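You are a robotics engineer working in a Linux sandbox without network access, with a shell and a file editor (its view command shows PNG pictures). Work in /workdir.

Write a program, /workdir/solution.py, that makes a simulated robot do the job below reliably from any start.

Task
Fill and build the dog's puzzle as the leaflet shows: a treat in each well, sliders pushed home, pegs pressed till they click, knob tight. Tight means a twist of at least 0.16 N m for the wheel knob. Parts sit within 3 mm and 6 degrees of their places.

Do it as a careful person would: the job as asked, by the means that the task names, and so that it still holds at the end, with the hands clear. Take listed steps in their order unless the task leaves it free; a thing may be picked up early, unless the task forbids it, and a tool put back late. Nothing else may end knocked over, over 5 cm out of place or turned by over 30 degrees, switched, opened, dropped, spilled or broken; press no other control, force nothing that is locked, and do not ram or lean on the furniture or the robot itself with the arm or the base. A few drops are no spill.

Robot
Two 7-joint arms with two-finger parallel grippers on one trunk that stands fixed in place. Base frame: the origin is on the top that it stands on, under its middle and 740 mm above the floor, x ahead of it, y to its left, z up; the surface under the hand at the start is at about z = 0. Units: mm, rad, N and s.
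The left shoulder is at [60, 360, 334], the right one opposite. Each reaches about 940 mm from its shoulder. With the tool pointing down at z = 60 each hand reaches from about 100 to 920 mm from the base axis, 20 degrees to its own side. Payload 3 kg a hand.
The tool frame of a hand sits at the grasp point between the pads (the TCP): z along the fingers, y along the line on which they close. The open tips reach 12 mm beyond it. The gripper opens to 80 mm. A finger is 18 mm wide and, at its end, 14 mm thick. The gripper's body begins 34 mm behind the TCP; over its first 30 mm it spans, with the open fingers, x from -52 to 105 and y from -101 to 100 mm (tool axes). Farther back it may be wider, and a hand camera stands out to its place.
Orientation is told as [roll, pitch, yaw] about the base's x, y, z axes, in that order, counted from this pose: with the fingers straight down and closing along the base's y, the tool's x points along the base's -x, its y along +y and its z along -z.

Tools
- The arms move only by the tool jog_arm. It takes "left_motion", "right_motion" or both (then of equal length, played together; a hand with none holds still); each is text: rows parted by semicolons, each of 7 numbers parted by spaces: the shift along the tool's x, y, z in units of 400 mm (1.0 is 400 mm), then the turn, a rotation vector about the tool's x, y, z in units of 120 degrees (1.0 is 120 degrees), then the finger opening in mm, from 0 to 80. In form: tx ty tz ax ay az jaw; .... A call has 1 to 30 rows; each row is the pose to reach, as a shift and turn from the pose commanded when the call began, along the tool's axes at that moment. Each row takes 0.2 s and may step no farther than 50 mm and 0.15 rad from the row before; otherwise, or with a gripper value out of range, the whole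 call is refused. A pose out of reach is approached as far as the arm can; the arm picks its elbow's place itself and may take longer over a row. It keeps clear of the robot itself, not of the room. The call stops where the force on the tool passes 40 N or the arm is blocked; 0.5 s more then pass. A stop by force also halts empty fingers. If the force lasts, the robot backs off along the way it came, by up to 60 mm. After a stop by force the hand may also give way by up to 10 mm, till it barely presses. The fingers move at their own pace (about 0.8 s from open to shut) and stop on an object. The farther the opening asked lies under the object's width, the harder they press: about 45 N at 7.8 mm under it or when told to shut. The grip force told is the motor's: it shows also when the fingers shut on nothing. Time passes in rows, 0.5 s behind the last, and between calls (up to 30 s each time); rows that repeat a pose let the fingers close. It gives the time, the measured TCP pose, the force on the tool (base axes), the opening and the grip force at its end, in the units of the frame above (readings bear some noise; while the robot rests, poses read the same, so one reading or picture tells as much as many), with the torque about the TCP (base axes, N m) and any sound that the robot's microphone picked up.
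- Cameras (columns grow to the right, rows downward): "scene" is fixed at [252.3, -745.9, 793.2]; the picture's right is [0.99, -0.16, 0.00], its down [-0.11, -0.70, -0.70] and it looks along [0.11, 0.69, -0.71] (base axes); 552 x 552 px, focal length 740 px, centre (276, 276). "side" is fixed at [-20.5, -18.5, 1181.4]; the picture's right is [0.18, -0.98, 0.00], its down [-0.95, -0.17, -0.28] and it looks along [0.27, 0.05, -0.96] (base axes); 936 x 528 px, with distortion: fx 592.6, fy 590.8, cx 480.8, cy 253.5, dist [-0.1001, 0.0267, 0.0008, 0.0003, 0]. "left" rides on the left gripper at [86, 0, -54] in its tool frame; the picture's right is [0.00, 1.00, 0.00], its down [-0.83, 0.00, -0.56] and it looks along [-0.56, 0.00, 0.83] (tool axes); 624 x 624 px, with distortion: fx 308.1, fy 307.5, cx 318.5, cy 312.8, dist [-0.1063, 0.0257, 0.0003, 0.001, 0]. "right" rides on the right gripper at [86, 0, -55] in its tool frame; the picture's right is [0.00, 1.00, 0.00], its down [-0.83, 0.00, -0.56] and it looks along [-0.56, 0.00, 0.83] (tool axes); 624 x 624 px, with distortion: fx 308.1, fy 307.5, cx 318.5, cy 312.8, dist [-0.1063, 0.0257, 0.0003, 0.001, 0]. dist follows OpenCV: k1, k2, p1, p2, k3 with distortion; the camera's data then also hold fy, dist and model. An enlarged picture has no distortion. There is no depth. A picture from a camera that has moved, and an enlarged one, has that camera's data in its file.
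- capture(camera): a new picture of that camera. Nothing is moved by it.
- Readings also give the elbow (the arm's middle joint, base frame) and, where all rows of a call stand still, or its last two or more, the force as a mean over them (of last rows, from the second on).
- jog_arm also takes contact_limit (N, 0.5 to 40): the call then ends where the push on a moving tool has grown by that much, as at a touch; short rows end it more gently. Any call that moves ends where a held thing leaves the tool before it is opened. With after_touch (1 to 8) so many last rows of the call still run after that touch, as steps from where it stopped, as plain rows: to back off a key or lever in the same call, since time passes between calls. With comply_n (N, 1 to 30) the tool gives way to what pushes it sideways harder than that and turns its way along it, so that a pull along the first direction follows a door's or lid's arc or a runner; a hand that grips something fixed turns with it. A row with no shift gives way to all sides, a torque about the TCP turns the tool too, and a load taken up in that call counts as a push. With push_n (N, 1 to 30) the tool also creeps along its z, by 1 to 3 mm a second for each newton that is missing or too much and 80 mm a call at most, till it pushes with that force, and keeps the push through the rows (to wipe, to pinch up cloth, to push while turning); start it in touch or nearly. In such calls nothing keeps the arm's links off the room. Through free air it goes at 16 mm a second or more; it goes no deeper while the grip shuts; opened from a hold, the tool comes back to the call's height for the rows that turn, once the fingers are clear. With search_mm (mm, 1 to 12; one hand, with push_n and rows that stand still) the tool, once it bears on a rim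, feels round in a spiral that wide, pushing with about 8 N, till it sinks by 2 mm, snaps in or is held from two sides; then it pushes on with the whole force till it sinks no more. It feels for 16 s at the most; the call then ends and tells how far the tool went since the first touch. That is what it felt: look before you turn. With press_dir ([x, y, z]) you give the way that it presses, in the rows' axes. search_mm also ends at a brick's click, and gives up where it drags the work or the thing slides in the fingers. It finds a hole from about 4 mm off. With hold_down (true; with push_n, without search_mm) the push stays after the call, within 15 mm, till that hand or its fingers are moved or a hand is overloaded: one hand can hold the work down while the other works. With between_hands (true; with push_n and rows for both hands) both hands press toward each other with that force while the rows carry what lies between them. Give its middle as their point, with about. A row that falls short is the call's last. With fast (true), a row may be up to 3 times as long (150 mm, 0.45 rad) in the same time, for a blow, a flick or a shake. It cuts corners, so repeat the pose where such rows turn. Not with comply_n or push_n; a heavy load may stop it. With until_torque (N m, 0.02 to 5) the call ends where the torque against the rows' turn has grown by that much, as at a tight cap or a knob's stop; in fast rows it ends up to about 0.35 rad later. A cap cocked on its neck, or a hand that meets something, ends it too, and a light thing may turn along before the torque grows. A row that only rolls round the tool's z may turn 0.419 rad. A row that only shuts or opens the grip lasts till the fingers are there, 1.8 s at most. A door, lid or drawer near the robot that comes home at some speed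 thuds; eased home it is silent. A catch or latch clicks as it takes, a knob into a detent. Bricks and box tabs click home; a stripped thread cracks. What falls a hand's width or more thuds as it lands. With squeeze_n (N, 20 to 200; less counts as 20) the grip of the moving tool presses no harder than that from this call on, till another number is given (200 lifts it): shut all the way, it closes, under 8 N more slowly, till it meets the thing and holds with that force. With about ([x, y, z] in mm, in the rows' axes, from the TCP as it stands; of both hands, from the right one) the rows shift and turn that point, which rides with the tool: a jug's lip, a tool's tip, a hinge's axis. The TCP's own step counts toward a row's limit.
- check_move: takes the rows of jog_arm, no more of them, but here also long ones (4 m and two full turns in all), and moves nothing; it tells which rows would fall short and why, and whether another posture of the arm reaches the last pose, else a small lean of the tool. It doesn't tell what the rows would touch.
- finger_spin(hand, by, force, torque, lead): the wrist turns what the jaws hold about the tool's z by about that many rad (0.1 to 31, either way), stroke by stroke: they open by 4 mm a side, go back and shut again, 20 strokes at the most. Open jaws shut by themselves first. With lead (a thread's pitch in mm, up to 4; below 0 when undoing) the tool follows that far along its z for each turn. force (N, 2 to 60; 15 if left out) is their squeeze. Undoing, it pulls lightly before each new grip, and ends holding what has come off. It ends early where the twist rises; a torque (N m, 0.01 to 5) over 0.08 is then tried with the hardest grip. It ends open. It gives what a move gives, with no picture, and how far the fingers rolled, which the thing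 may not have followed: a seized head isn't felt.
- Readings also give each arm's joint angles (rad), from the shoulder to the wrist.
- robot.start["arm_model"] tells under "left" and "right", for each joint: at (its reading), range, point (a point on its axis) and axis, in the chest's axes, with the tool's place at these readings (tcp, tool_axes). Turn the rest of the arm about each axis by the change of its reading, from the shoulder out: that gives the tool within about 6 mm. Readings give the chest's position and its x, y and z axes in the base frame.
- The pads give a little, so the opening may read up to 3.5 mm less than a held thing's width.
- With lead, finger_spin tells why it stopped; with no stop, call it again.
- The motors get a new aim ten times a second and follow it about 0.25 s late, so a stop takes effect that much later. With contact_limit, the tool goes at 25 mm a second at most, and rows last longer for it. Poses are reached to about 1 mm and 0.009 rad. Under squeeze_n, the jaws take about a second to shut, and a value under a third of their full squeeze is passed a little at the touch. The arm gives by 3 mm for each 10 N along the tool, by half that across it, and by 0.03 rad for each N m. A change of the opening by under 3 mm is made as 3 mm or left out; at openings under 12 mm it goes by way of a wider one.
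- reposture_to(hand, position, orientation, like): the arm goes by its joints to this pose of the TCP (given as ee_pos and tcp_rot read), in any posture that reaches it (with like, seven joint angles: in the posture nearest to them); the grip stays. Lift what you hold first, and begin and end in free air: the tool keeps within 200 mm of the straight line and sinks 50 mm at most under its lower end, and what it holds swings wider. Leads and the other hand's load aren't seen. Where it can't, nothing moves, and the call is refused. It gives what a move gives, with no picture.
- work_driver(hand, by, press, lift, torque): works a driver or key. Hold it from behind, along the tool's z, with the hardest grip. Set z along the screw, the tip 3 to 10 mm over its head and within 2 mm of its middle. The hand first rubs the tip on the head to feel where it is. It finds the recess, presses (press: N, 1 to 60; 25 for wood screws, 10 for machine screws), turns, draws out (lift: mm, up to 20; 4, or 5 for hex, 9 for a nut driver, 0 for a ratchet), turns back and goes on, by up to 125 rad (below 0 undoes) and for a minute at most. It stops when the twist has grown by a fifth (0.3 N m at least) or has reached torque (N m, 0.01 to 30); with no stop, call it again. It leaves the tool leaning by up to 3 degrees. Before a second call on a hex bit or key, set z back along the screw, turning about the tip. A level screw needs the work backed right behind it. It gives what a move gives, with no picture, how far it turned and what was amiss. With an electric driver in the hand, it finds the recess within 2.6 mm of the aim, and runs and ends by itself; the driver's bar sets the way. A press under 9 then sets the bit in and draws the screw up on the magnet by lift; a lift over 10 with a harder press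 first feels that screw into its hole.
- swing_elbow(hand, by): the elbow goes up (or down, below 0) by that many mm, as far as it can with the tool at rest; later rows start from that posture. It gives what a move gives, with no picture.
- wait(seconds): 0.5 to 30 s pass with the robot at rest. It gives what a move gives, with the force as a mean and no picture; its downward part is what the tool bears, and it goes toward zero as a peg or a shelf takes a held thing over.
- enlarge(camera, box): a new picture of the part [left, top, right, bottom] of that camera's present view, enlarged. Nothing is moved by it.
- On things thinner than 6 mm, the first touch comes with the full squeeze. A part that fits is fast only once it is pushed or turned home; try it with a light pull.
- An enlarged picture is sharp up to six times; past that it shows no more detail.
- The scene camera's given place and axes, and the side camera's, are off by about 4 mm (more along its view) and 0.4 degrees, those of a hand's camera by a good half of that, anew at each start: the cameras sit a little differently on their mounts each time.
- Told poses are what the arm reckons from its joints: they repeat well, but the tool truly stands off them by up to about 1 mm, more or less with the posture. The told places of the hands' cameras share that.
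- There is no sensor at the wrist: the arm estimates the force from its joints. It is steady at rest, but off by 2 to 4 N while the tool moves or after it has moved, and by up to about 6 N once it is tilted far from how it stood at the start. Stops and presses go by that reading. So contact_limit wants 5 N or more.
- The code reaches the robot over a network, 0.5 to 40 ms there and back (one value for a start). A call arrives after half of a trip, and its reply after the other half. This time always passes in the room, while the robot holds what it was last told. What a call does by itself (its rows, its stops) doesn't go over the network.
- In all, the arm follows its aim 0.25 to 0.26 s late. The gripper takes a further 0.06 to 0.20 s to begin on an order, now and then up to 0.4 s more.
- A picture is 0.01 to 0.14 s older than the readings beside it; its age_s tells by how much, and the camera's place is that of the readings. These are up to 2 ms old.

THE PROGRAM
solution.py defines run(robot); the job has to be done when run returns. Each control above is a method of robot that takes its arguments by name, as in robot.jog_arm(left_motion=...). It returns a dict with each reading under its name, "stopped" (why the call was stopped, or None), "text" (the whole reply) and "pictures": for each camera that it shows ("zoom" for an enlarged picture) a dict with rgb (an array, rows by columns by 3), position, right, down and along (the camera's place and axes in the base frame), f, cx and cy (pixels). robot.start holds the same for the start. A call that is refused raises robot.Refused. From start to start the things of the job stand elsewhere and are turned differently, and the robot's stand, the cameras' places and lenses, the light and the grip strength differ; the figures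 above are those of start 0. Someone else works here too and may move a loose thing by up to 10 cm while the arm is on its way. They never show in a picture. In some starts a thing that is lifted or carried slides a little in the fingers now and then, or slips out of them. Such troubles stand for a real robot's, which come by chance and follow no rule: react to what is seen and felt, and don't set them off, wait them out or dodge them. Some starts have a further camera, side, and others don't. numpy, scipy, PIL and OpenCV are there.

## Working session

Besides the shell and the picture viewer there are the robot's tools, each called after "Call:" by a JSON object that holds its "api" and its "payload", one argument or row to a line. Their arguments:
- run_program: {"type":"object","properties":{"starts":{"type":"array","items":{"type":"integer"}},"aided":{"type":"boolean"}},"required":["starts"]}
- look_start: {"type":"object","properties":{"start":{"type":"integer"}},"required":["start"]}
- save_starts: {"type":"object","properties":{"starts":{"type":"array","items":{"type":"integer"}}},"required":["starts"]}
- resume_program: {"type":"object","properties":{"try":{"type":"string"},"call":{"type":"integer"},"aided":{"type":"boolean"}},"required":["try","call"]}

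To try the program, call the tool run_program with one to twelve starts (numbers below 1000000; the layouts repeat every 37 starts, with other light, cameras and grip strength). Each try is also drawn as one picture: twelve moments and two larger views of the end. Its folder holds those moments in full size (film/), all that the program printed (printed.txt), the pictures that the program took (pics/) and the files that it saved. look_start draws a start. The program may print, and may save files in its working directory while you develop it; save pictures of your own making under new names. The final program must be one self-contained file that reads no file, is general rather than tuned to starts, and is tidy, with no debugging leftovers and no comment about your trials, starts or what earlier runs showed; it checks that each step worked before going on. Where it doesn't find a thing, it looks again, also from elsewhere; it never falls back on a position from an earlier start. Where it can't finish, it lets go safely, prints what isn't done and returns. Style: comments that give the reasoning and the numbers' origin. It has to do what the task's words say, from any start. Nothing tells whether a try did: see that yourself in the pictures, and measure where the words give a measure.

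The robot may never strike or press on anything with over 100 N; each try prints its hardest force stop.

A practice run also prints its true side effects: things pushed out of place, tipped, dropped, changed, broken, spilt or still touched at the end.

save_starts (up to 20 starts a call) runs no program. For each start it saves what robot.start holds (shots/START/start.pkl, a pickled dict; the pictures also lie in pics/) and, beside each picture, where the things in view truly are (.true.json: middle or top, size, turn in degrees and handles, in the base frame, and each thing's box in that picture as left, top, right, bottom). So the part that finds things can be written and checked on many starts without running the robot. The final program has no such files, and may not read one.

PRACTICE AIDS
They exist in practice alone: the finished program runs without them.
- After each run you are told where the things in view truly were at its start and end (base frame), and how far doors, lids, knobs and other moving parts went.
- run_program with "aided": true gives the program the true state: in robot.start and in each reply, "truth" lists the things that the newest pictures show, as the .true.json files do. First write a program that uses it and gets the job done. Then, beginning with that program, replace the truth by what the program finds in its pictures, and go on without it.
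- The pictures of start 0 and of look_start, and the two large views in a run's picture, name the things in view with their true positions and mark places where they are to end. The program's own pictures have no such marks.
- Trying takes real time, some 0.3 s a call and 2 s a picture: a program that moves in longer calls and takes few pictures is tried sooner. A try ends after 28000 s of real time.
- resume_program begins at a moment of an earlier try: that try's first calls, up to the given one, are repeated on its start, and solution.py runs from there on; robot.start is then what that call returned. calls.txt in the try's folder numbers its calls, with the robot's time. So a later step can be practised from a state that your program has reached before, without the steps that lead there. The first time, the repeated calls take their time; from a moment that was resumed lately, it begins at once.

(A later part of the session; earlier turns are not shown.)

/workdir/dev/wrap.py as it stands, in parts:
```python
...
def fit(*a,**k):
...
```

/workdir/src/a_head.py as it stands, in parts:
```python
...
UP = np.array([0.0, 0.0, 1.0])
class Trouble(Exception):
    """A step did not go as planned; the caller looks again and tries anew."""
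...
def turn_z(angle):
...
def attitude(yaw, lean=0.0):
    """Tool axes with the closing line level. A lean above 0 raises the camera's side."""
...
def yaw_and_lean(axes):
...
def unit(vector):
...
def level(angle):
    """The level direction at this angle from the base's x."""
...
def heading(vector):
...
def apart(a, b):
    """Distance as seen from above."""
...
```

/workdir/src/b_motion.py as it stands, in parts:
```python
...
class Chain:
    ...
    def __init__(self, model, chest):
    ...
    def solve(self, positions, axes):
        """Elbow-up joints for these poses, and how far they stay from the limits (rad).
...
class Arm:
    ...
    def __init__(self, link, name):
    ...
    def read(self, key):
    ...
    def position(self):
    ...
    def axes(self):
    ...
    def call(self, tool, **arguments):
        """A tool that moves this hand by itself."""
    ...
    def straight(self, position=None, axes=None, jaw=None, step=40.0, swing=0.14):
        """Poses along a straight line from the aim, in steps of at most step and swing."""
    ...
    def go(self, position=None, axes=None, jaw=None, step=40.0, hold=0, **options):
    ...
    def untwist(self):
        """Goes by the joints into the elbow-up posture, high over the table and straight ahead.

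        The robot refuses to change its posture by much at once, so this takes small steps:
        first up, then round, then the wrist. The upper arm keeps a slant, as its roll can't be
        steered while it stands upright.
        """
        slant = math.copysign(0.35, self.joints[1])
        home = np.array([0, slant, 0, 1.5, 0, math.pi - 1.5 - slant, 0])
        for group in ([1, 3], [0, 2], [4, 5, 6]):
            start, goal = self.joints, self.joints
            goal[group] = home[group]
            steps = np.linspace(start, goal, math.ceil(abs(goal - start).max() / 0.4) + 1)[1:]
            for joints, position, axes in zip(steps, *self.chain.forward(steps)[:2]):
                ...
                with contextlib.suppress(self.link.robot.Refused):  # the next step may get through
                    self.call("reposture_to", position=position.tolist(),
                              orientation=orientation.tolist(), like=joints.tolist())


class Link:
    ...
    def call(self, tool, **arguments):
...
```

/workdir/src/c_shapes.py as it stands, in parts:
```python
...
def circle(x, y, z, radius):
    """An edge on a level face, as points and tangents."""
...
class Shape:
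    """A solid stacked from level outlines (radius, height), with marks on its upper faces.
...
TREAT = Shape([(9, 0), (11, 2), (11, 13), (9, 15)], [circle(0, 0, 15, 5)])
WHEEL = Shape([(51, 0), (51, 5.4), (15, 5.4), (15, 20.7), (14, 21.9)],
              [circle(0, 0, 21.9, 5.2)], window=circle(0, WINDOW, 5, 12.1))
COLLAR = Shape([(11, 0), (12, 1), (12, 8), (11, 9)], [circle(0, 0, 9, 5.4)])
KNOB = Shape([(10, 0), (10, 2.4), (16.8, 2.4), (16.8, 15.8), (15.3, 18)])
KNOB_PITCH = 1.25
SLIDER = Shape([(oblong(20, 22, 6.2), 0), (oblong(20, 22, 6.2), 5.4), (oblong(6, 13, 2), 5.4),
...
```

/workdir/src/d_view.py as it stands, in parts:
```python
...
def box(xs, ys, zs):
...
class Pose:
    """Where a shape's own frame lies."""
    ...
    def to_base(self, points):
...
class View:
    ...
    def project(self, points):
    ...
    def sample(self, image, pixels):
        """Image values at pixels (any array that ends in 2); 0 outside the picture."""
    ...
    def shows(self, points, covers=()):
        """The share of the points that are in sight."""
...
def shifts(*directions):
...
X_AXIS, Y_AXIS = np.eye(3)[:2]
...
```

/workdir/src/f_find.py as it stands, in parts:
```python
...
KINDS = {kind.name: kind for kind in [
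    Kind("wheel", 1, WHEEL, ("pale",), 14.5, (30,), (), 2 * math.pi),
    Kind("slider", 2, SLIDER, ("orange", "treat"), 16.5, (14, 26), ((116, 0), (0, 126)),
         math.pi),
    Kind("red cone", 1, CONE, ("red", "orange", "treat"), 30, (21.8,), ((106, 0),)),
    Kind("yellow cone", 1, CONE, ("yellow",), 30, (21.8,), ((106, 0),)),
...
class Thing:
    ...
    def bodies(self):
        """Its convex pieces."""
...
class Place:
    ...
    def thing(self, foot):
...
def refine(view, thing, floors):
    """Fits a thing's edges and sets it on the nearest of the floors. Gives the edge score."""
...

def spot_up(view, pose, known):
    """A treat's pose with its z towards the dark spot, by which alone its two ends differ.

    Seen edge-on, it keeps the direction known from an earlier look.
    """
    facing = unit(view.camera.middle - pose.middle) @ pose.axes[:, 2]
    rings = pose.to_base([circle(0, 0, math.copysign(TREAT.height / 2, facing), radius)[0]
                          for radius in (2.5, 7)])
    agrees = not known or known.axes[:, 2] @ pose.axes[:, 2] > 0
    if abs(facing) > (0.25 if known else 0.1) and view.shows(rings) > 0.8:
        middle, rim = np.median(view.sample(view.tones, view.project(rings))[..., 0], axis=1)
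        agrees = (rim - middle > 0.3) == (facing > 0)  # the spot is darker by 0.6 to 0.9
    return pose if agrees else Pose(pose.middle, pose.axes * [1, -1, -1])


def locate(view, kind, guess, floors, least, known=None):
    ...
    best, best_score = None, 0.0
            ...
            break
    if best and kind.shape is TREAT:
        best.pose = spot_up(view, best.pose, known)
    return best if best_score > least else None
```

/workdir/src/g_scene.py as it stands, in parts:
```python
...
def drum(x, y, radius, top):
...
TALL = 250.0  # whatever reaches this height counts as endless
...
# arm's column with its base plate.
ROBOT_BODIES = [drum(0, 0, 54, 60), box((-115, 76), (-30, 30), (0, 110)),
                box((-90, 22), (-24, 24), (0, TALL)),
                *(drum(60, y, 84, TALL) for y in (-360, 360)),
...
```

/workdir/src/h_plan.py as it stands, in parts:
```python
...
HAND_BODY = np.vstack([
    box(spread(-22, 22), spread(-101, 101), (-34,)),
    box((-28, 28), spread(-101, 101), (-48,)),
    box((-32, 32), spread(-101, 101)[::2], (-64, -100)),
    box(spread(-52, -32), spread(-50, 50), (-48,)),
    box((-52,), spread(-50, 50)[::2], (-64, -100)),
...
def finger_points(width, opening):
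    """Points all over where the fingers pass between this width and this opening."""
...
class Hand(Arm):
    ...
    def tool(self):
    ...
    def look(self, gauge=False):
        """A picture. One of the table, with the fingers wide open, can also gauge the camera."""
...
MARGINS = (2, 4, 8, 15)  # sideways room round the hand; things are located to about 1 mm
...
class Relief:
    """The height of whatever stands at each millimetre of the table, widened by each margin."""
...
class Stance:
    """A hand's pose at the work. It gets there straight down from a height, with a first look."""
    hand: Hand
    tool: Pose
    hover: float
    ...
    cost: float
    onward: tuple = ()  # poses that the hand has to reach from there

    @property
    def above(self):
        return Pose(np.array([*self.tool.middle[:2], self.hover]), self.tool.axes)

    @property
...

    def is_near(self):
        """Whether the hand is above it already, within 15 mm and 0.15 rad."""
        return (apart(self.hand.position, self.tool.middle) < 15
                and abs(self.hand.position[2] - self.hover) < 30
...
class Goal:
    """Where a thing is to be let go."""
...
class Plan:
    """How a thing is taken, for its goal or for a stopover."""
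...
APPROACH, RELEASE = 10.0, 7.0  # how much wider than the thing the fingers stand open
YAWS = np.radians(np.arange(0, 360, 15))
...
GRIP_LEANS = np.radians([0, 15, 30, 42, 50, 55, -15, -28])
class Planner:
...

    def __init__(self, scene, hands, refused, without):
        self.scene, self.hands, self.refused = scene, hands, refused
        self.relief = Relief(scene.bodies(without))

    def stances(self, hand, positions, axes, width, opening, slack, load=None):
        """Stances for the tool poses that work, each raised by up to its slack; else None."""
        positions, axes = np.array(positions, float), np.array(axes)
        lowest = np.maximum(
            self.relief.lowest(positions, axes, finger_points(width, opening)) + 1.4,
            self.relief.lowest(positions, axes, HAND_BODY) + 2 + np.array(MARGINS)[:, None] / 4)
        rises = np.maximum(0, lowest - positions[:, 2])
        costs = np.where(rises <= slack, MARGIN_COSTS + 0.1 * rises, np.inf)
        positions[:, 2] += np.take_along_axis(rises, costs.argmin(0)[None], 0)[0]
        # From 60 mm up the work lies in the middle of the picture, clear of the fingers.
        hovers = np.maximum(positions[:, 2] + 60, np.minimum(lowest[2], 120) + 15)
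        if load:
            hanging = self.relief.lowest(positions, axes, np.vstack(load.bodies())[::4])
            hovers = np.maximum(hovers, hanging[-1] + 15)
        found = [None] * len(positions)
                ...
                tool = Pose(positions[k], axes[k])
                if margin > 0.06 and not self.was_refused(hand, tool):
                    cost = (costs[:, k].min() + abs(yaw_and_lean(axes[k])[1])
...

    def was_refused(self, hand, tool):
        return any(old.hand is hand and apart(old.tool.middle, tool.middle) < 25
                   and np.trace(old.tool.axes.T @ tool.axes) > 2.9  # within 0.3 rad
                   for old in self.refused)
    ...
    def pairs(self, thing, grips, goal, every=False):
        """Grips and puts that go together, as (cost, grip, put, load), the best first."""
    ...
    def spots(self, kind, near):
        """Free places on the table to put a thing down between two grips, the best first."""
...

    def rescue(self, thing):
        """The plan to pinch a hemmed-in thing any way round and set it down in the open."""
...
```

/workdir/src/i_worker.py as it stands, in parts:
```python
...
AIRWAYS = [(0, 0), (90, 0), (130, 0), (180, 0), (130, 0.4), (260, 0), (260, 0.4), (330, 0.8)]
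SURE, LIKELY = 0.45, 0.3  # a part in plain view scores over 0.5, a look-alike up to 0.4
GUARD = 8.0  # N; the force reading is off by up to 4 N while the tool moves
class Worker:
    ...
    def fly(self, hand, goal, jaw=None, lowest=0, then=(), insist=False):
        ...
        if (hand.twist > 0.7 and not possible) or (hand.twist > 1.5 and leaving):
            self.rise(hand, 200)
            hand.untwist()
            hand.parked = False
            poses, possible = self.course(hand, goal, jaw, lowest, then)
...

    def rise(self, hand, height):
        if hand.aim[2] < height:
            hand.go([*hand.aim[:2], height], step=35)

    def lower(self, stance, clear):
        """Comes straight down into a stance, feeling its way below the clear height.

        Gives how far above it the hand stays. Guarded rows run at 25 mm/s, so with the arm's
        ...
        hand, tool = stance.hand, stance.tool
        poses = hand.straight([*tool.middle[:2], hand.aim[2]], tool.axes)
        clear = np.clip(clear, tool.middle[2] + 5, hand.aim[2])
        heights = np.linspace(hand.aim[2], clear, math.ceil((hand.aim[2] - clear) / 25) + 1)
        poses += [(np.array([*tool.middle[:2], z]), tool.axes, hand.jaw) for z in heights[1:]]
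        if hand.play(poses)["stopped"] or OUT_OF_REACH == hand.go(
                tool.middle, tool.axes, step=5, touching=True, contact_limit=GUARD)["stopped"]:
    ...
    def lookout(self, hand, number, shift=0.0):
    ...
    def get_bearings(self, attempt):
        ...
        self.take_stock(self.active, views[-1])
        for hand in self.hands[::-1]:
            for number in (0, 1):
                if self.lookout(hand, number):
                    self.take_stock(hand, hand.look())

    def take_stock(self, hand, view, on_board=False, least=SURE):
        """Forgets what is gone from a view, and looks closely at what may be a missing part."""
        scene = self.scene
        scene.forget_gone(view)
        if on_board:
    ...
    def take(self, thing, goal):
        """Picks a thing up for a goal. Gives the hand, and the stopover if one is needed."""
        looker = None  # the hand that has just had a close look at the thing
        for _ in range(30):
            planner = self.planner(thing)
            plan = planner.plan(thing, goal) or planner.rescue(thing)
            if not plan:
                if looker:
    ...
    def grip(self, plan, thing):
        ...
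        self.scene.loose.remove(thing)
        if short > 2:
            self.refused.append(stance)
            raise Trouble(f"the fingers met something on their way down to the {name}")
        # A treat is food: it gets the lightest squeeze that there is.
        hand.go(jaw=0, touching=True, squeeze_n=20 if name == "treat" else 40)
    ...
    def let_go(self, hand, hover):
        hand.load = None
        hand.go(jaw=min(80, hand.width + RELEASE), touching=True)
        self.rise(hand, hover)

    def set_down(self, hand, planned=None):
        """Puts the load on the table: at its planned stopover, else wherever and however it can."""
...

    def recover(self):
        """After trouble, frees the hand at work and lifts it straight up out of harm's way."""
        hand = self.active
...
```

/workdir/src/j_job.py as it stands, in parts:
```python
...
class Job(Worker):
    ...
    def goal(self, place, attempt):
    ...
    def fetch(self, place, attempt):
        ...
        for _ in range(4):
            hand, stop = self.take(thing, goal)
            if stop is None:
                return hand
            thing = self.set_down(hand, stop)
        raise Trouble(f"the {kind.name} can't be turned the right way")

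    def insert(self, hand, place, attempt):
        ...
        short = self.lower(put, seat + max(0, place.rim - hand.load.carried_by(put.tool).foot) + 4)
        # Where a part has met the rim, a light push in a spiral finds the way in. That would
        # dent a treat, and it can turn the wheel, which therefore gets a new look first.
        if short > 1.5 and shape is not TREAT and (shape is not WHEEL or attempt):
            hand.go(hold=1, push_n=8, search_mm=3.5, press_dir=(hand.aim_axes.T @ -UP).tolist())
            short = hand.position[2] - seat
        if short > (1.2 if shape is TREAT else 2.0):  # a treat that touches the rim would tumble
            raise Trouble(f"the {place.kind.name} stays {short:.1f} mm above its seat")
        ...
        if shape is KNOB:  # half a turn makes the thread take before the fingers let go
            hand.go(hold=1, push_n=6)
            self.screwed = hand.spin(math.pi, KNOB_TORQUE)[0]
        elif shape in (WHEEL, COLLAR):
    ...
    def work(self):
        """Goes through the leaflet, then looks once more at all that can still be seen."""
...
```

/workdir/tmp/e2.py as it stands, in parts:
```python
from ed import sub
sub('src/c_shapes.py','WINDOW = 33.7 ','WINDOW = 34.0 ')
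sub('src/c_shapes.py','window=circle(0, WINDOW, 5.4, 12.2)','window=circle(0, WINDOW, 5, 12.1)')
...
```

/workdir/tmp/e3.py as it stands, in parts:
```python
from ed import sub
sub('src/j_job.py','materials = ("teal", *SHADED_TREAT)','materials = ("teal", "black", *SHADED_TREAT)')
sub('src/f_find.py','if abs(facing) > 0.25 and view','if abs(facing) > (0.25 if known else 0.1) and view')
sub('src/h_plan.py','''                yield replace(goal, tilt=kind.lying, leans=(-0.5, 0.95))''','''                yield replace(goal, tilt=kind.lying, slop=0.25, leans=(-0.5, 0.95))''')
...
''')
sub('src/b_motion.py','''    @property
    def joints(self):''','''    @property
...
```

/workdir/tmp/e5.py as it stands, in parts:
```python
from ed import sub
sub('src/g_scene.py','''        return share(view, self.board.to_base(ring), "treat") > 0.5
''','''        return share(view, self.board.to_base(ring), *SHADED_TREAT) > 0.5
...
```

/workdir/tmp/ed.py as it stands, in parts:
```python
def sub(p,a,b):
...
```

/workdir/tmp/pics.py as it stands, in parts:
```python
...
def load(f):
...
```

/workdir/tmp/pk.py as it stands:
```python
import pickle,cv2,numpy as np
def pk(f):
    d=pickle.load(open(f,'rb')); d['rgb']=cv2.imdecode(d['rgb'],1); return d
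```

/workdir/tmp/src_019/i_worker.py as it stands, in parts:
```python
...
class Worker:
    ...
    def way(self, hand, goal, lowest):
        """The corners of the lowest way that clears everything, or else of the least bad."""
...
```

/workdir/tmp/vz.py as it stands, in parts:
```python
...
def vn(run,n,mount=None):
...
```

```bash
cd /workdir; cat > tmp/m3.py <<'E'
from vz import *
import vz
L=[]
for run in sorted(glob.glob('/workdir/runs/02[468]_start*')):
    r=run.split('/')[-1]
    if not os.path.exists(run+'/loc.pkl'): continue
    for n,name,guess,floors,known,res in pickle.load(open(run+'/loc.pkl','rb')):
        if name=='knob' and res is not None: L.append((r,n,Pose(*res)))
print(len(L))
shapes={'old':KNOB,'sym':Shape([(15.3,0),(16.8,2.2),(16.8,15.8),(15.3,18)]),'sym2':Shape([(15.5,0),(16.8,1.4),(16.8,15.8),(15.3,18)]),'sym3':Shape([(15.5,0),(16.8,1.7),(16.8,16.3),(15.5,18)])}
for r,n,p in L[::1]:
    v=vn(r,n)
    if np.linalg.norm(v.camera.middle-p.middle)>250 and r!='028_start6': continue
    out=[]
    for k,s in shapes.items():
        for flip in (1,-1) if k=='sym2' else (1,):
            q,sc=fit([v],s,Pose(p.middle,np.diag([1.,flip,flip])),shifts(2*X_AXIS,2*Y_AXIS,2*UP),(3,1.5)); out.append(f"{sc:.2f} z{q.middle[2]:.1f}")
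    rings=q.middle+np.array([circle(0,0,9,rad)[0] for rad in (2.5,7)])
    mid,rim=np.median(v.sample(v.tones,v.project(rings))[...,0],axis=1)
    print(r,n,int(np.linalg.norm(v.camera.middle-p.middle)),' | '.join(out),f"dark {rim-mid:.2f}")
E
cd tmp; python3 m3.py
```

```text
55
024_start0 101 151 0.84 z10.3 | 0.85 z10.2 | 0.84 z9.7 | 0.80 z8.9 | 0.84 z8.7 dark 0.00
024_start20 114 151 0.85 z9.4 | 0.86 z9.3 | 0.84 z8.7 | 0.80 z7.9 | 0.84 z7.8 dark -0.08
024_start5 85 144 0.85 z9.1 | 0.85 z8.9 | 0.82 z8.6 | 0.82 z8.0 | 0.83 z7.8 dark 0.06
024_start9 81 147 0.87 z9.8 | 0.88 z9.7 | 0.87 z9.1 | 0.83 z8.9 | 0.86 z8.4 dark 0.02
026_start20 87 150 0.85 z9.4 | 0.85 z9.3 | 0.83 z8.8 | 0.81 z7.8 | 0.85 z7.7 dark -0.04
026_start3 83 148 0.83 z9.0 | 0.83 z8.9 | 0.84 z8.5 | 0.78 z7.7 | 0.83 z7.5 dark -0.03
026_start4 85 148 0.86 z9.6 | 0.87 z9.6 | 0.86 z9.2 | 0.82 z8.8 | 0.83 z8.6 dark 0.00
028_start1 89 148 0.83 z9.1 | 0.83 z9.1 | 0.85 z8.7 | 0.78 z7.8 | 0.84 z7.9 dark -0.01
028_start10 90 150 0.85 z9.1 | 0.86 z9.0 | 0.84 z8.5 | 0.80 z8.2 | 0.84 z7.7 dark -0.03
028_start11 85 151 0.89 z9.5 | 0.89 z9.5 | 0.86 z9.1 | 0.84 z8.9 | 0.85 z8.5 dark 0.03
028_start2 87 152 0.88 z9.2 | 0.89 z9.0 | 0.87 z8.7 | 0.82 z8.4 | 0.85 z7.8 dark 0.10
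028_start6 10 548 0.81 z10.5 | 0.81 z9.5 | 0.74 z8.2 | 0.73 z7.0 | 0.72 z5.5 dark 0.11
028_start6 87 158 0.89 z9.5 | 0.89 z9.4 | 0.86 z9.0 | 0.82 z8.9 | 0.85 z8.3 dark 0.06
028_start6 96 230 0.67 z46.6 | 0.69 z48.4 | 0.69 z48.3 | 0.72 z46.6 | 0.73 z47.7 dark 1.39
028_start6 98 156 0.77 z46.3 | 0.77 z46.2 | 0.75 z46.2 | 0.83 z44.8 | 0.82 z44.9 dark 1.33
028_start6 104 161 0.74 z14.7 | 0.74 z14.8 | 0.75 z14.5 | 0.80 z13.2 | 0.78 z13.6 dark 1.15
028_start6 106 157 0.73 z14.9 | 0.74 z14.6 | 0.74 z14.4 | 0.79 z13.2 | 0.78 z13.5 dark 1.18
028_start6 112 155 0.75 z14.3 | 0.74 z14.3 | 0.74 z14.4 | 0.82 z13.0 | 0.77 z13.1 dark 1.15
028_start6 114 156 0.74 z14.8 | 0.74 z14.7 | 0.72 z14.9 | 0.80 z13.1 | 0.76 z13.6 dark 1.17
028_start6 120 154 0.77 z14.4 | 0.69 z10.6 | 0.75 z14.4 | 0.80 z13.3 | 0.79 z13.2 dark 1.18
028_start6 122 157 0.75 z14.8 | 0.74 z14.6 | 0.73 z14.6 | 0.81 z12.9 | 0.78 z13.3 dark 1.15
028_start6 128 158 0.75 z14.6 | 0.75 z14.6 | 0.75 z14.5 | 0.80 z13.1 | 0.79 z13.5 dark 1.22
028_start6 130 158 0.75 z14.9 | 0.75 z14.9 | 0.74 z14.8 | 0.79 z13.2 | 0.78 z13.5 dark 1.23
028_start6 132 171 0.80 z15.2 | 0.80 z15.2 | 0.80 z15.2 | 0.88 z13.5 | 0.88 z13.7 dark 1.40
028_start6 134 146 0.69 z14.1 | 0.69 z14.0 | 0.69 z14.0 | 0.81 z12.4 | 0.79 z12.5 dark 1.24
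028_start6 140 148 0.70 z14.5 | 0.71 z14.5 | 0.71 z14.5 | 0.82 z12.5 | 0.78 z12.7 dark 1.17
028_start6 149 466 0.61 z14.6 | 0.60 z14.1 | 0.57 z12.4 | 0.55 z10.9 | 0.57 z10.9 dark 1.63
028_start6 158 146 0.69 z12.3 | 0.66 z14.8 | 0.68 z12.9 | 0.79 z12.9 | 0.76 z13.1 dark 1.39
028_start6 160 148 0.73 z14.7 | 0.74 z14.8 | 0.74 z14.6 | 0.80 z13.2 | 0.78 z13.6 dark 1.16
028_start6 162 147 0.69 z15.1 | 0.69 z15.0 | 0.68 z12.8 | 0.79 z13.3 | 0.76 z13.4 dark 1.83
028_start6 164 157 0.66 z10.5 | 0.66 z10.3 | 0.75 z14.8 | 0.80 z13.5 | 0.79 z13.6 dark 1.19
028_start6 166 159 0.80 z15.5 | 0.80 z15.5 | 0.80 z15.5 | 0.87 z13.8 | 0.89 z14.1 dark 1.47
028_start6 168 155 0.72 z12.9 | 0.72 z12.9 | 0.73 z13.0 | 0.81 z12.9 | 0.79 z13.3 dark 1.21
028_start6 178 147 0.70 z14.9 | 0.71 z12.8 | 0.71 z12.5 | 0.79 z12.8 | 0.77 z13.0 dark 1.17
028_start6 180 146 0.69 z14.2 | 0.69 z14.1 | 0.70 z12.8 | 0.81 z12.4 | 0.78 z12.8 dark 1.24
028_start6 190 150 0.72 z14.6 | 0.71 z14.5 | 0.71 z14.5 | 0.79 z12.8 | 0.79 z12.8 dark 1.23
028_start7 86 151 0.88 z9.7 | 0.88 z9.6 | 0.87 z9.3 | 0.81 z9.1 | 0.84 z8.5 dark -0.08
028_start8 87 147 0.83 z9.0 | 0.84 z9.0 | 0.86 z8.7 | 0.79 z8.0 | 0.83 z7.9 dark -0.02
```

```bash
cd /workdir/tmp; cat ed.py; python3 - <<'E'
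from ed import sub
# knob
sub('src/c_shapes.py',"KNOB = Shape([(10, 0), (10, 2.4), (16.8, 2.4), (16.8, 15.8), (15.3, 18)])\nKNOB_PITCH = 1.25",
"KNOB = Shape([(15.3, 0), (16.8, 2.2), (16.8, 15.8), (15.3, 18)])\nKNOB_DOME = 4.0  # on top of that; it shows no edges\nKNOB_PITCH = 1.25")
sub('src/f_find.py','''def spot_up(view, pose, known):
    """A treat's pose with its z towards the dark spot, by which alone its two ends differ.

    Seen edge-on, it keeps the direction known from an earlier look.
    """
    facing = unit(view.camera.middle - pose.middle) @ pose.axes[:, 2]
    rings = pose.to_base([circle(0, 0, math.copysign(TREAT.height / 2, facing), radius)[0]
                          for radius in (2.5, 7)])
    agrees = not known or known.axes[:, 2] @ pose.axes[:, 2] > 0
    if abs(facing) > (0.25 if known else 0.1) and view.shows(rings) > 0.8:
        middle, rim = np.median(view.sample(view.tones, view.project(rings))[..., 0], axis=1)
        agrees = (rim - middle > 0.3) == (facing > 0)  # the spot is darker by 0.6 to 0.9
''','''def right_way_up(view, thing, known):
    """Tells a thing's ends apart by a dark middle: a treat's spot on top, the knob's hole below.

    Seen edge-on, it keeps the direction known from an earlier look.
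    """
    pose, shape = thing.pose, thing.kind.shape
    facing = unit(view.camera.middle - pose.middle) @ pose.axes[:, 2]
    rings = pose.to_base([circle(0, 0, math.copysign(shape.height / 2, facing), radius)[0]
                          for radius in (2.5, 7)])
    agrees = not known or known.axes[:, 2] @ pose.axes[:, 2] > 0
    if abs(facing) > (0.25 if known else 0.1) and view.shows(rings) > 0.8:
        middle, rim = np.median(view.sample(view.tones, view.project(rings))[..., 0], axis=1)
        # The spot is darker by 0.6 to 0.9, the hole by over 1.
        sees_top = rim - middle > 0.3 if shape is TREAT else rim - middle < 0.5
        agrees = sees_top == (facing > 0)
''')
sub('src/f_find.py','''    if best and kind.shape is TREAT:
        best.pose = spot_up(view, best.pose, known)
    return best if best_score > least else None
''','''    if best_score <= least:
        return None
    if kind.shape in (TREAT, KNOB):
        best.pose = right_way_up(view, best, known)
    if kind.shape is KNOB and best.pose.tilt > 3:
        refine(view, best, [floor + KNOB_DOME for floor in floors])
    return best
''')
sub('src/j_job.py','''        # Where a part has met the rim, a light push in a spiral finds the way in. That would
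        # dent a treat, and it can turn the wheel, which therefore gets a new look first.
        if short > 1.5 and shape is not TREAT and (shape is not WHEEL or attempt):
''','''        # Where a part has met the rim, a light push in a spiral finds the way in. That would
        # dent a treat, and it can turn the wheel, which therefore gets a new look first. The
        # knob goes only 3 mm over the post, too little to tell, so it always feels its way.
        if shape is KNOB or (short > 1.5 and shape is not TREAT
                             and (shape is not WHEEL or attempt)):
''')
sub('src/j_job.py','''            hand.go(hold=1, push_n=6)
''','')
# mast
sub('src/g_scene.py','''ROBOT_BODIES = [drum(0, 0, 54, 60), box((-115, 76), (-30, 30), (0, 110)),
                box((-90, 22), (-24, 24), (0, TALL)),''','''MAST_PLATE = box((-115, 73), (-26, 26), (87, 109))  # it overhangs the table
ROBOT_BODIES = [drum(0, 0, 54, 60), drum(0, 0, 46, 90), MAST_PLATE,
                box((-90, 22), (-24, 24), (0, TALL)),''')
E
sed -n 1,20p ../src/e_colour.py >/dev/null; grep -n "hover" ../src/*.py | cut -c1-160
```

```text
def sub(p,a,b):
    p='/workdir/'+p; s=open(p).read(); assert s.count(a)==1,(p,a,s.count(a)); open(p,'w').write(s.replace(a,b))
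../src/h_plan.py:130:    hover: float
../src/h_plan.py:138:        return Pose(np.array([*self.tool.middle[:2], self.hover]), self.tool.axes)
../src/h_plan.py:149:                and abs(self.hand.position[2] - self.hover) < 30
../src/h_plan.py:203:        hovers = np.maximum(positions[:, 2] + 60, np.minimum(lowest[2], 120) + 15)
../src/h_plan.py:206:            hovers = np.maximum(hovers, hanging[-1] + 15)
../src/h_plan.py:210:            above = np.column_stack([positions[chosen, :2], hovers[chosen]])
../src/h_plan.py:220:                    found[k] = Stance(hand, tool, hovers[k], width, roll, cost)
../src/i_worker.py:317:            self.let_go(hand, stance.hover)
../src/i_worker.py:321:        self.rise(hand, stance.hover + 10)
../src/i_worker.py:342:    def let_go(self, hand, hover):
../src/i_worker.py:345:        self.rise(hand, hover)
../src/i_worker.py:361:        self.let_go(hand, put.hover)
../src/j_job.py:76:        self.let_go(hand, put.hover)
../src/j_job.py:200:        self.rise(hand, start.hover)
../src/j_job.py:232:        self.rise(hand, start.hover)
../src/j_job.py:256:        self.let_go(hand, grip.hover)
../src/j_job.py:274:            self.let_go(hand, grip.hover)
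```

```bash
cd /workdir; grep -h "search_mm" runs/0*/log.txt | sed 's/.*press_dir[^}]*}//; s/  */ /g' | cut -c1-330 | head -30
```

```text
 the right tool went since the first touch: [0.0, -0.3, -4.5] | stopped in row 2 (right hand): it sank and bears again, or is held from two sides; the commanded pose is now the measured one at [393.8, -119.4, 85.9] F [0.4, -0.4, 1.2] q3 0.2
 the right tool went since the first touch: [-0.7, 0.1, -6.8] | stopped in row 2 (right hand): it sank and bears again, or is held from two sides; the commanded pose is now the measured one at [301.7, -7.8, 53.7] F [0.7, -1.5, -0.1] q3 0.25
 right hand out of reach, approached as far as the arm can: row 2 (row 2: joint 6 at its end (1 is at the shoulder); short by 0.0 mm and 0.0 rad) at [337.8, -14.0, 100.9] F [-1.2, -2.6, 0.6] q3 1.0
 the right tool went since the first touch: [-1.6, -2.1, 0.0] | stopped in row 2 (right hand): it sank and bears again, or is held from two sides; the commanded pose is now the measured one at [289.0, -127.1, 63.0] F [0.3, -0.3, 1.6] q3 2.05
 the right tool went since the first touch: [-0.8, 1.6, -6.3] | stopped in row 2 (right hand): it sank and bears again, or is held from two sides; the commanded pose is now the measured one at [451.8, 165.5, 57.1] F [2.2, 0.4, 0.2] q3 -0.05
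 right hand out of reach, approached as far as the arm can: row 2 (row 2: the arm would meet the robot's body; short by 0.0 mm and 0.0 rad) | the right tool went since the first touch: [0.3, -0.7, -3.8] | stopped in row 2 (right hand): it sank and bears again, o at [208.4, 180.4, 52.4] F [1.7, 0.4, 0.0] q3 1.08
 the left tool went since the first touch: [-1.4, 0.6, -6.7] | stopped in row 2 (left hand): it sank and bears again, or is held from two sides; the commanded pose is now the measured one at [386.5, -111.1, 54.4] F [2.1, -1.0, 1.5] q3 0.33
 the left tool went since the first touch: [1.4, 0.1, -7.1] | stopped in row 2 (left hand): it sank and bears again, or is held from two sides; the commanded pose is now the measured one at [150.9, -128.8, 53.7] F [1.3, -1.1, 1.8] q3 1.17
 the left tool went since the first touch: [1.1, -0.9, -6.7] | stopped in row 2 (left hand): it sank and bears again, or is held from two sides; the commanded pose is now the measured one at [127.4, -62.9, 56.6] F [1.6, -0.5, 0.3] q3 0.64
 the right tool went since the first touch: [2.4, -0.1, -6.8] | stopped in row 2 (right hand): it sank and bears again, or is held from two sides; the commanded pose is now the measured one at [363.4, -76.6, 53.0] F [-1.4, -0.1, 0.7] q3 0.51
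 the left tool went since the first touch: [-0.7, 1.1, -4.0] | stopped in row 2 (left hand): it sank and bears again, or is held from two sides; the commanded pose is now the measured one at [133.7, -19.2, 55.3] F [-2.2, -2.2, -1.7] q3 1.1
 the left tool went since the first touch: [0.5, 1.6, -6.9] | stopped in row 2 (left hand): it sank and bears again, or is held from two sides; the commanded pose is now the measured one at [124.4, -28.5, 56.7] F [1.1, -0.3, 1.1] q3 0.65
 the left tool went since the first touch: [-1.4, -0.4, -6.9] | stopped in row 2 (left hand): it sank and bears again, or is held from two sides; the commanded pose is now the measured one at [358.8, -54.1, 58.8] F [-0.1, -0.6, 1.5] q3 0.4
 the left tool went since the first touch: [0.1, -0.5, -7.0] | stopped in row 2 (left hand): it sank and bears again, or is held from two sides; the commanded pose is now the measured one at [342.2, -97.1, 54.0] F [-1.1, 1.1, 2.2] q3 0.47
 the right tool went since the first touch: [-0.8, -1.0, -3.6] | stopped in row 2 (right hand): it sank and bears again, or is held from two sides; the commanded pose is now the measured one at [380.3, -106.6, 54.1] F [-2.8, -1.7, 0.7] q3 -0.07
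 the right tool went since the first touch: [0.1, -1.4, -3.9] | stopped in row 2 (right hand): it sank and bears again, or is held from two sides; the commanded pose is now the measured one at [322.9, 20.2, 61.3] F [-1.9, 0.6, -0.8] q3 0.21
 the left tool went since the first touch: [-0.6, 1.2, -2.8] | stopped in row 2 (left hand): it sank and bears again, or is held from two sides; the commanded pose is now the measured one at [354.7, -205.5, 86.2] F [-1.9, 3.7, -1.1] q3 0.34
 the right tool went since the first touch: [1.1, -0.5, -5.9] | stopped in row 2 (right hand): it sank and bears again, or is held from two sides; the commanded pose is now the measured one at [219.3, -228.6, 57.1] F [-1.5, 0.3, 3.8] q3 0.25
 the left tool went since the first touch: [-1.1, -2.5, -2.8] | stopped in row 2 (left hand): it sank and bears again, or is held from two sides; the commanded pose is now the measured one at [212.2, -184.3, 56.0] F [2.8, 0.5, 1.1] q3 -0.45
 the right tool went since the first touch: [-2.5, -2.5, -4.6] at [446.6, -209.9, 53.4] F [4.8, -4.1, 9.0] q3 0.44
 the right tool went since the first touch: [0.2, -0.3, 0.2] | stopped in row 2 (right hand): it sank and bears again, or is held from two sides; the commanded pose is now the measured one at [281.7, -252.9, 62.7] F [0.1, 1.9, 0.5] q3 0.61
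 the right tool went since the first touch: [-1.1, 0.4, -0.1] at [443.0, 205.9, 53.7] F [0.9, -2.1, 5.8] q3 0.18
 the right tool went since the first touch: [-0.3, -2.0, -3.7] | stopped in row 2 (right hand): it sank and bears again, or is held from two sides; the commanded pose is now the measured one at [451.3, 164.4, 53.4] F [2.5, -2.0, -0.1] q3 0.2
 the right tool went since the first touch: [1.5, 1.4, -7.0] | stopped in row 2 (right hand): it sank and bears again, or is held from two sides; the commanded pose is now the measured one at [261.2, -92.4, 56.7] F [1.2, 1.5, 1.8] q3 0.68
 the right tool went since the first touch: [0.0, 0.8, -3.6] | stopped in row 2 (right hand): it sank and bears again, or is held from two sides; the commanded pose is now the measured one at [323.4, -331.3, 55.7] F [0.1, 1.3, 2.8] q3 0.33
 the right tool went since the first touch: [0.3, -1.9, -3.6] | stopped in row 2 (right hand): it sank and bears again, or is held from two sides; the commanded pose is now the measured one at [407.4, -176.8, 55.4] F [-1.3, -0.7, -1.9] q3 0.57
 the right tool went since the first touch: [-1.3, -0.4, -4.3] | stopped in row 2 (right hand): it sank and bears again, or is held from two sides; the commanded pose is now the measured one at [375.8, 94.9, 53.6] F [-1.3, -1.1, 0.9] q3 0.3
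 the right tool went since the first touch: [0.1, 1.5, -3.5] | stopped in row 2 (right hand): it sank and bears again, or is held from two sides; the commanded pose is now the measured one at [381.2, -104.8, 54.3] F [0.3, 0.6, 1.6] q3 0.16
 the right tool went since the first touch: [-2.1, -1.1, -2.2] at [295.0, -87.8, 52.9] F [-1.8, 0.6, 8.2] q3 0.67
 the right tool went since the first touch: [-1.4, -0.5, -3.2] | stopped in row 2 (right hand): it sank and bears again, or is held from two sides; the commanded pose is now the measured one at [377.4, 93.2, 54.8] F [-2.8, -4.9, 1.5] q3 0.37
```

```bash
cd /workdir/tmp; grep -h "missing" ../runs/02[68]_start*/log.txt; python3 - <<'E'
from ed import sub
sub('src/h_plan.py','''    """A hand's pose at the work. It gets there straight down from a height, with a first look."""
''','''    """A hand's pose at the work. It comes down to it from a height, where it has a first look."""
''')
sub('src/h_plan.py','''    onward: tuple = ()  # poses that the hand has to reach from there

    @property
    def above(self):
        return Pose(np.array([*self.tool.middle[:2], self.hover]), self.tool.axes)
''','''    slanting: bool = False  # whether it comes in along its fingers, and not straight down
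    onward: tuple = ()  # poses that the hand has to reach from there

    @property
    def way_out(self):
        """The hand's shift for each millimetre that it rises."""
        return self.tool.axes[:, 2] / self.tool.axes[2, 2] if self.slanting else UP

    def at(self, height):
        return self.tool.middle + (height - self.tool.middle[2]) * self.way_out

    @property
    def above(self):
        return Pose(self.at(self.hover), self.tool.axes)
''')
sub('src/h_plan.py',"return (apart(self.hand.position, self.tool.middle) < 15","return (apart(self.hand.position, self.above.middle) < 15")
sub('src/h_plan.py','''    def __init__(self, scene, hands, refused, without):
        self.scene, self.hands, self.refused = scene, hands, refused
        self.relief = Relief(scene.bodies(without))

    def stances(self, hand, positions, axes, width, opening, slack, load=None):
        """Stances for the tool poses that work, each raised by up to its slack; else None."""
        positions, axes = np.array(positions, float), np.array(axes)
        lowest = np.maximum(
            self.relief.lowest(positions, axes, finger_points(width, opening)) + 1.4,
            self.relief.lowest(positions, axes, HAND_BODY) + 2 + np.array(MARGINS)[:, None] / 4)
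        rises''','''    def __init__(self, scene, hands, refused, without):
        self.scene, self.hands, self.refused = scene, hands, refused
        self.bodies = scene.bodies(without)
        self.relief = Relief(self.bodies)

    def lowest(self, positions, axes, fingers):
        """For each margin and tool pose, the lowest TCP height that leaves the hand clear."""
        return np.maximum(
            self.relief.lowest(positions, axes, fingers) + 1.4,
            self.relief.lowest(positions, axes, HAND_BODY) + 2 + np.array(MARGINS)[:, None] / 4)

    def stances(self, hand, positions, axes, width, opening, slack, load=None, slanting=False):
        """Stances for the tool poses that work, each raised by up to its slack; else None."""
        positions, axes = np.array(positions, float), np.array(axes)
        ways = axes[:, :, 2] / axes[:, 2:, 2] if slanting else UP + 0 * positions
        lowest = np.max([self.lowest(positions + up * ways, axes, finger_points(width, opening))
                         - up for up in (range(0, 61, 6) if slanting else [0])], 0)
        rises''')
sub('src/h_plan.py','''            above = np.column_stack([positions[chosen, :2], hovers[chosen]])
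            joints, margins = hand.chain.solve(np.vstack([positions[chosen], above]),
''','''            above = positions + (hovers - positions[:, 2])[:, None] * ways
            joints, margins = hand.chain.solve(np.vstack([positions[chosen], above[chosen]]),
''')
sub('src/h_plan.py',"found[k] = Stance(hand, tool, hovers[k], width, roll, cost)","found[k] = Stance(hand, tool, hovers[k], width, roll, cost, slanting)")
sub('src/h_plan.py',"if margin > 0.06 and not self.was_refused(hand, tool):","if margin > 0.06 and not self.was_refused(hand, tool, slanting):")
sub('src/h_plan.py','''    def was_refused(self, hand, tool):
        return any(old.hand is hand and apart(old.tool.middle, tool.middle) < 25
''','''    def was_refused(self, hand, tool, slanting):
        return any(old.hand is hand and old.slanting == slanting
                   and apart(old.tool.middle, tool.middle) < 25
''')
s=open('/workdir/src/h_plan.py').read()
i=s.index('    def rescue(self, thing):')
s=s[:i]+'''    def pinches(self, thing, slanting):
        """All ways to pinch a thing, square to it or not, the best first."""
        # A tall part that stands is taken by its top 14 mm, any other 3 mm off the floor.
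        tips = max(thing.foot + 3, thing.top - 14 if thing.pose.tilt < 0.3 else 0)
        middle = np.array([*thing.pose.middle[:2], tips])
        hull = np.vstack(thing.bodies()) - middle
        hull = hull[(hull[:, 2] > (-3.5 if thing.pose.tilt > 0.3 else -1.5)) & (hull[:, 2] < 25)]
        # The pads are 18 mm wide, so upright ones still hold when set 5 mm to one side.
        leans, asides = np.r_[GRIP_LEANS, 0, 0], np.r_[0 * GRIP_LEANS, -5, 5]
        heights = 12 * np.cos(leans) + 9 * abs(np.sin(leans))  # of the TCP, over the tips
        found = []
        for yaw in YAWS + (thing.pose.yaw if thing.kind.period else heading(thing.pose.axes[:, 2])):
            along, across = (hull @ turn_z(yaw)).T[:2]
            # The pinch is safest where the two pads first touch at points that face each other.
            one, other = (along[abs(across - end) < 0.7] for end in (across.min(), across.max()))
            skew = max(0, one.min() - other.max(), other.min() - one.max())
            width = np.ptp(across)
            offsets = np.column_stack([asides, 0 * asides + across.min() + width / 2, heights])
            for hand in self.hands if width + APPROACH <= 80 else ():
                stances = self.stances(hand, middle + offsets @ turn_z(-yaw),
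                                       [attitude(yaw, lean) for lean in leans], width,
                                       width + APPROACH, np.where(leans, 3, 1), slanting=slanting)
                found += [replace(stance, cost=stance.cost + stance.effort + skew / 8 + abs(off) / 15)
                          for stance, off in zip(stances, asides) if stance]
        return sorted(found, key=lambda stance: stance.cost)

    def rescue(self, thing):
        """The plan to pinch a hemmed-in thing and set it down in the open, or None."""
        grips = self.pinches(thing, slanting=False)
        if not grips:  # the robot itself keeps the hand off the plate, which it may now go under
            self.relief = Relief([body for body in self.bodies if body is not MAST_PLATE])
            grips = self.pinches(thing, slanting=True)
        for place in self.spots(thing.kind, thing.pose.middle):
            for grip in grips[:10]:
                lean = yaw_and_lean(grip.tool.axes)[1]
                stop = Goal(place + 0.5 * UP, slack=3, slop=math.pi, leans=(lean, lean))
                for cost, *_ in self.pairs(thing, [grip], stop):
                    return Plan(cost, grip, stop, square=False)
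        return None


'''
open('/workdir/src/h_plan.py','w').write(s)

sub('src/i_worker.py','''    def rise(self, hand, height):
        if hand.aim[2] < height:
            hand.go([*hand.aim[:2], height], step=35)

    def lower(self, stance, clear):
        """Comes straight down into a stance, feeling its way below the clear height.
''','''    def rise(self, hand, height, way=UP):
        if hand.aim[2] < height:
            hand.go(hand.aim + (height - hand.aim[2]) * way, step=35)

    def lower(self, stance, clear):
        """Comes down into a stance, feeling its way below the clear height.
''')
sub('src/i_worker.py','''        poses = hand.straight([*tool.middle[:2], hand.aim[2]], tool.axes)
        clear = np.clip(clear, tool.middle[2] + 5, hand.aim[2])
        heights = np.linspace(hand.aim[2], clear, math.ceil((hand.aim[2] - clear) / 25) + 1)
        poses += [(np.array([*tool.middle[:2], z]), tool.axes, hand.jaw) for z in heights[1:]]
''','''        poses = hand.straight(stance.at(hand.aim[2]), tool.axes)
        clear = hand.aim[2] if stance.slanting else np.clip(clear, tool.middle[2] + 5, hand.aim[2])
        heights = np.linspace(hand.aim[2], clear, math.ceil((hand.aim[2] - clear) / 25) + 1)
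        poses += [(stance.at(height), tool.axes, hand.jaw) for height in heights[1:]]
''')
sub('src/i_worker.py','''        if short > 2:
            self.refused.append(stance)
            raise''','''        if short > 2:
            self.refused.append(stance)
            self.rise(hand, stance.hover, stance.way_out)
            raise''')
sub('src/i_worker.py',"            self.let_go(hand, stance.hover)\n","            self.let_go(stance)\n")
sub('src/i_worker.py',"        self.rise(hand, stance.hover + 10)\n","        self.rise(hand, stance.hover + 10, stance.way_out)\n")
sub('src/i_worker.py','''    def let_go(self, hand, hover):
        hand.load = None
        hand.go(jaw=min(80, hand.width + RELEASE), touching=True)
        self.rise(hand, hover)
''','''    def let_go(self, stance):
        hand = stance.hand
        hand.load = None
        hand.go(jaw=min(80, hand.width + RELEASE), touching=True)
        self.rise(hand, stance.hover, stance.way_out)
''')
sub('src/i_worker.py',"        self.let_go(hand, put.hover)\n","        self.let_go(put)\n")
sub('src/j_job.py',"        self.let_go(hand, put.hover)\n","        self.let_go(put)\n")
sub('src/j_job.py',"touching=True)\n        self.let_go(hand, grip.hover)\n","touching=True)\n        self.let_go(grip)\n")
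sub('src/j_job.py',"            self.let_go(hand, grip.hover)\n","            self.let_go(grip)\n")
sub('src/i_worker.py','''        """Picks a thing up for a goal. Gives the hand, and the stopover if one is needed."""
        looker = None  # the hand that has just had a close look at the thing
        for _ in range(30):
            planner = self.planner(thing)
            plan = planner.plan(thing, goal) or planner.rescue(thing)
''','''        """Picks a thing up, for a goal if it has one. Gives the hand, and any stopover."""
        looker = None  # the hand that has just had a close look at the thing
        for _ in range(50):
            planner = self.planner(thing)
            plan = (goal and planner.plan(thing, goal)) or planner.rescue(thing)
''')
sub('src/i_worker.py','''    def recover(self):
''','''    def make_room(self, thing):
        """Moves a part aside, if one keeps the hands from this thing."""
        def distance(other):
            return apart(other.pose.middle, thing.pose.middle)

        near = sorted((other for other in self.scene.loose if 0 < distance(other) < 150),
                      key=distance)
        for count, other in enumerate(near, 1):
            if self.planner(thing, *near[:count]).rescue(thing):
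                self.set_down(*self.take(other, None))
                return

    def recover(self):
''')
sub('src/j_job.py','''            hand, stop = self.take(thing, goal)
''','''            try:
                hand, stop = self.take(thing, goal)
            except Impasse:
                self.make_room(thing)
                raise
''')
sub('src/i_worker.py','''            self.rise(hand, 200)
            hand.untwist()
''','''            self.rise(hand, 180)
            self.rise(hand, 280, UP + level(heading(IN_THE_OPEN - hand.aim)))
            hand.untwist()
''')
sub('src/i_worker.py','''SURE, LIKELY''','''IN_THE_OPEN = np.array([420.0, 0.0, 0.0])  # away from the shoulders, the mast and the leaflet
SURE, LIKELY''')
sub('src/b_motion.py','''        steered while it stands upright.
''','''        steered while it stands upright. Steps that would sweep low over the table are left out.
''')
sub('src/b_motion.py','''        for group in ([1, 3], [0, 2], [4, 5, 6]):
''','''        for group, floor in (([1, 3], self.position[2] - 20), ([0, 2], 300), ([4, 5, 6], 300)):
''')
sub('src/b_motion.py','''                    self.call("reposture_to", position=position.tolist(),
                              orientation=orientation.tolist(), like=joints.tolist())
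''','''                    if position[2] > min(floor, 300) and self.call(
                            "reposture_to", position=position.tolist(),
                            orientation=orientation.tolist(), like=joints.tolist())["stopped"]:
                        raise Trouble(f"the {self.name} arm met something while it untwisted")
''')
sub('src/i_worker.py','''        for hand in self.hands[::-1]:
            for number in (0, 1):
                if self.lookout(hand, number):
                    self.take_stock(hand, hand.look())
''','''        for hand in self.hands[::-1]:
            for number in (0, 1):
                if self.lookout(hand, number):
                    self.take_stock(hand, hand.look())
        for hand in self.hands:  # parts close to the mast and the shoulders
            for number in (5, 3):
                if any(map(self.scene.missing, KINDS.values())) and self.lookout(hand, number):
                    self.take_stock(hand, hand.look())
''')
E
cd ..; dev/build.sh dev/wrap.py; cat dev/t_peg.py
```

```text
[  25.8] missing {}
[ 505.3] missing {}
[  27.9] missing {}
[  28.6] missing {}
[  27.3] missing {}
[  33.0] missing {}
[  32.8] missing {}
[  35.6] missing {}
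[ 528.8] missing {}
[  32.7] missing {'treat': 1}
[ 275.4] missing {'treat': 1}
[  32.8] missing {'collar': 1}
[  34.6] missing {}
[ 366.6] missing {}
[  33.8] missing {}
[  34.2] missing {}
src/h_plan.py: 406: 102

def MAIN(robot):
    job=Job(robot); job.persist("look",job.get_bearings)
    only=[None]; st=Planner.stances
    def stances(s,hand,positions,*a,**k):
        return [None]*len(positions) if only[0] and hand is not only[0] else st(s,hand,positions,*a,**k)
    Planner.stances=stances
    ph=Job.press_home
    def press(s,place):
        only[0]=s.hands[0] if s.scene.board.to_base(place.home)[1]<0 else s.hands[1]
        try: ph(s,place)
        except Impasse:
            only[0]=None; ph(s,place)
        finally: only[0]=None
    Job.press_home=press
    for place in PLACES:
        if place.kind.shape is PEG: job.persist(place.name,lambda a: job.fill(place,a))
```

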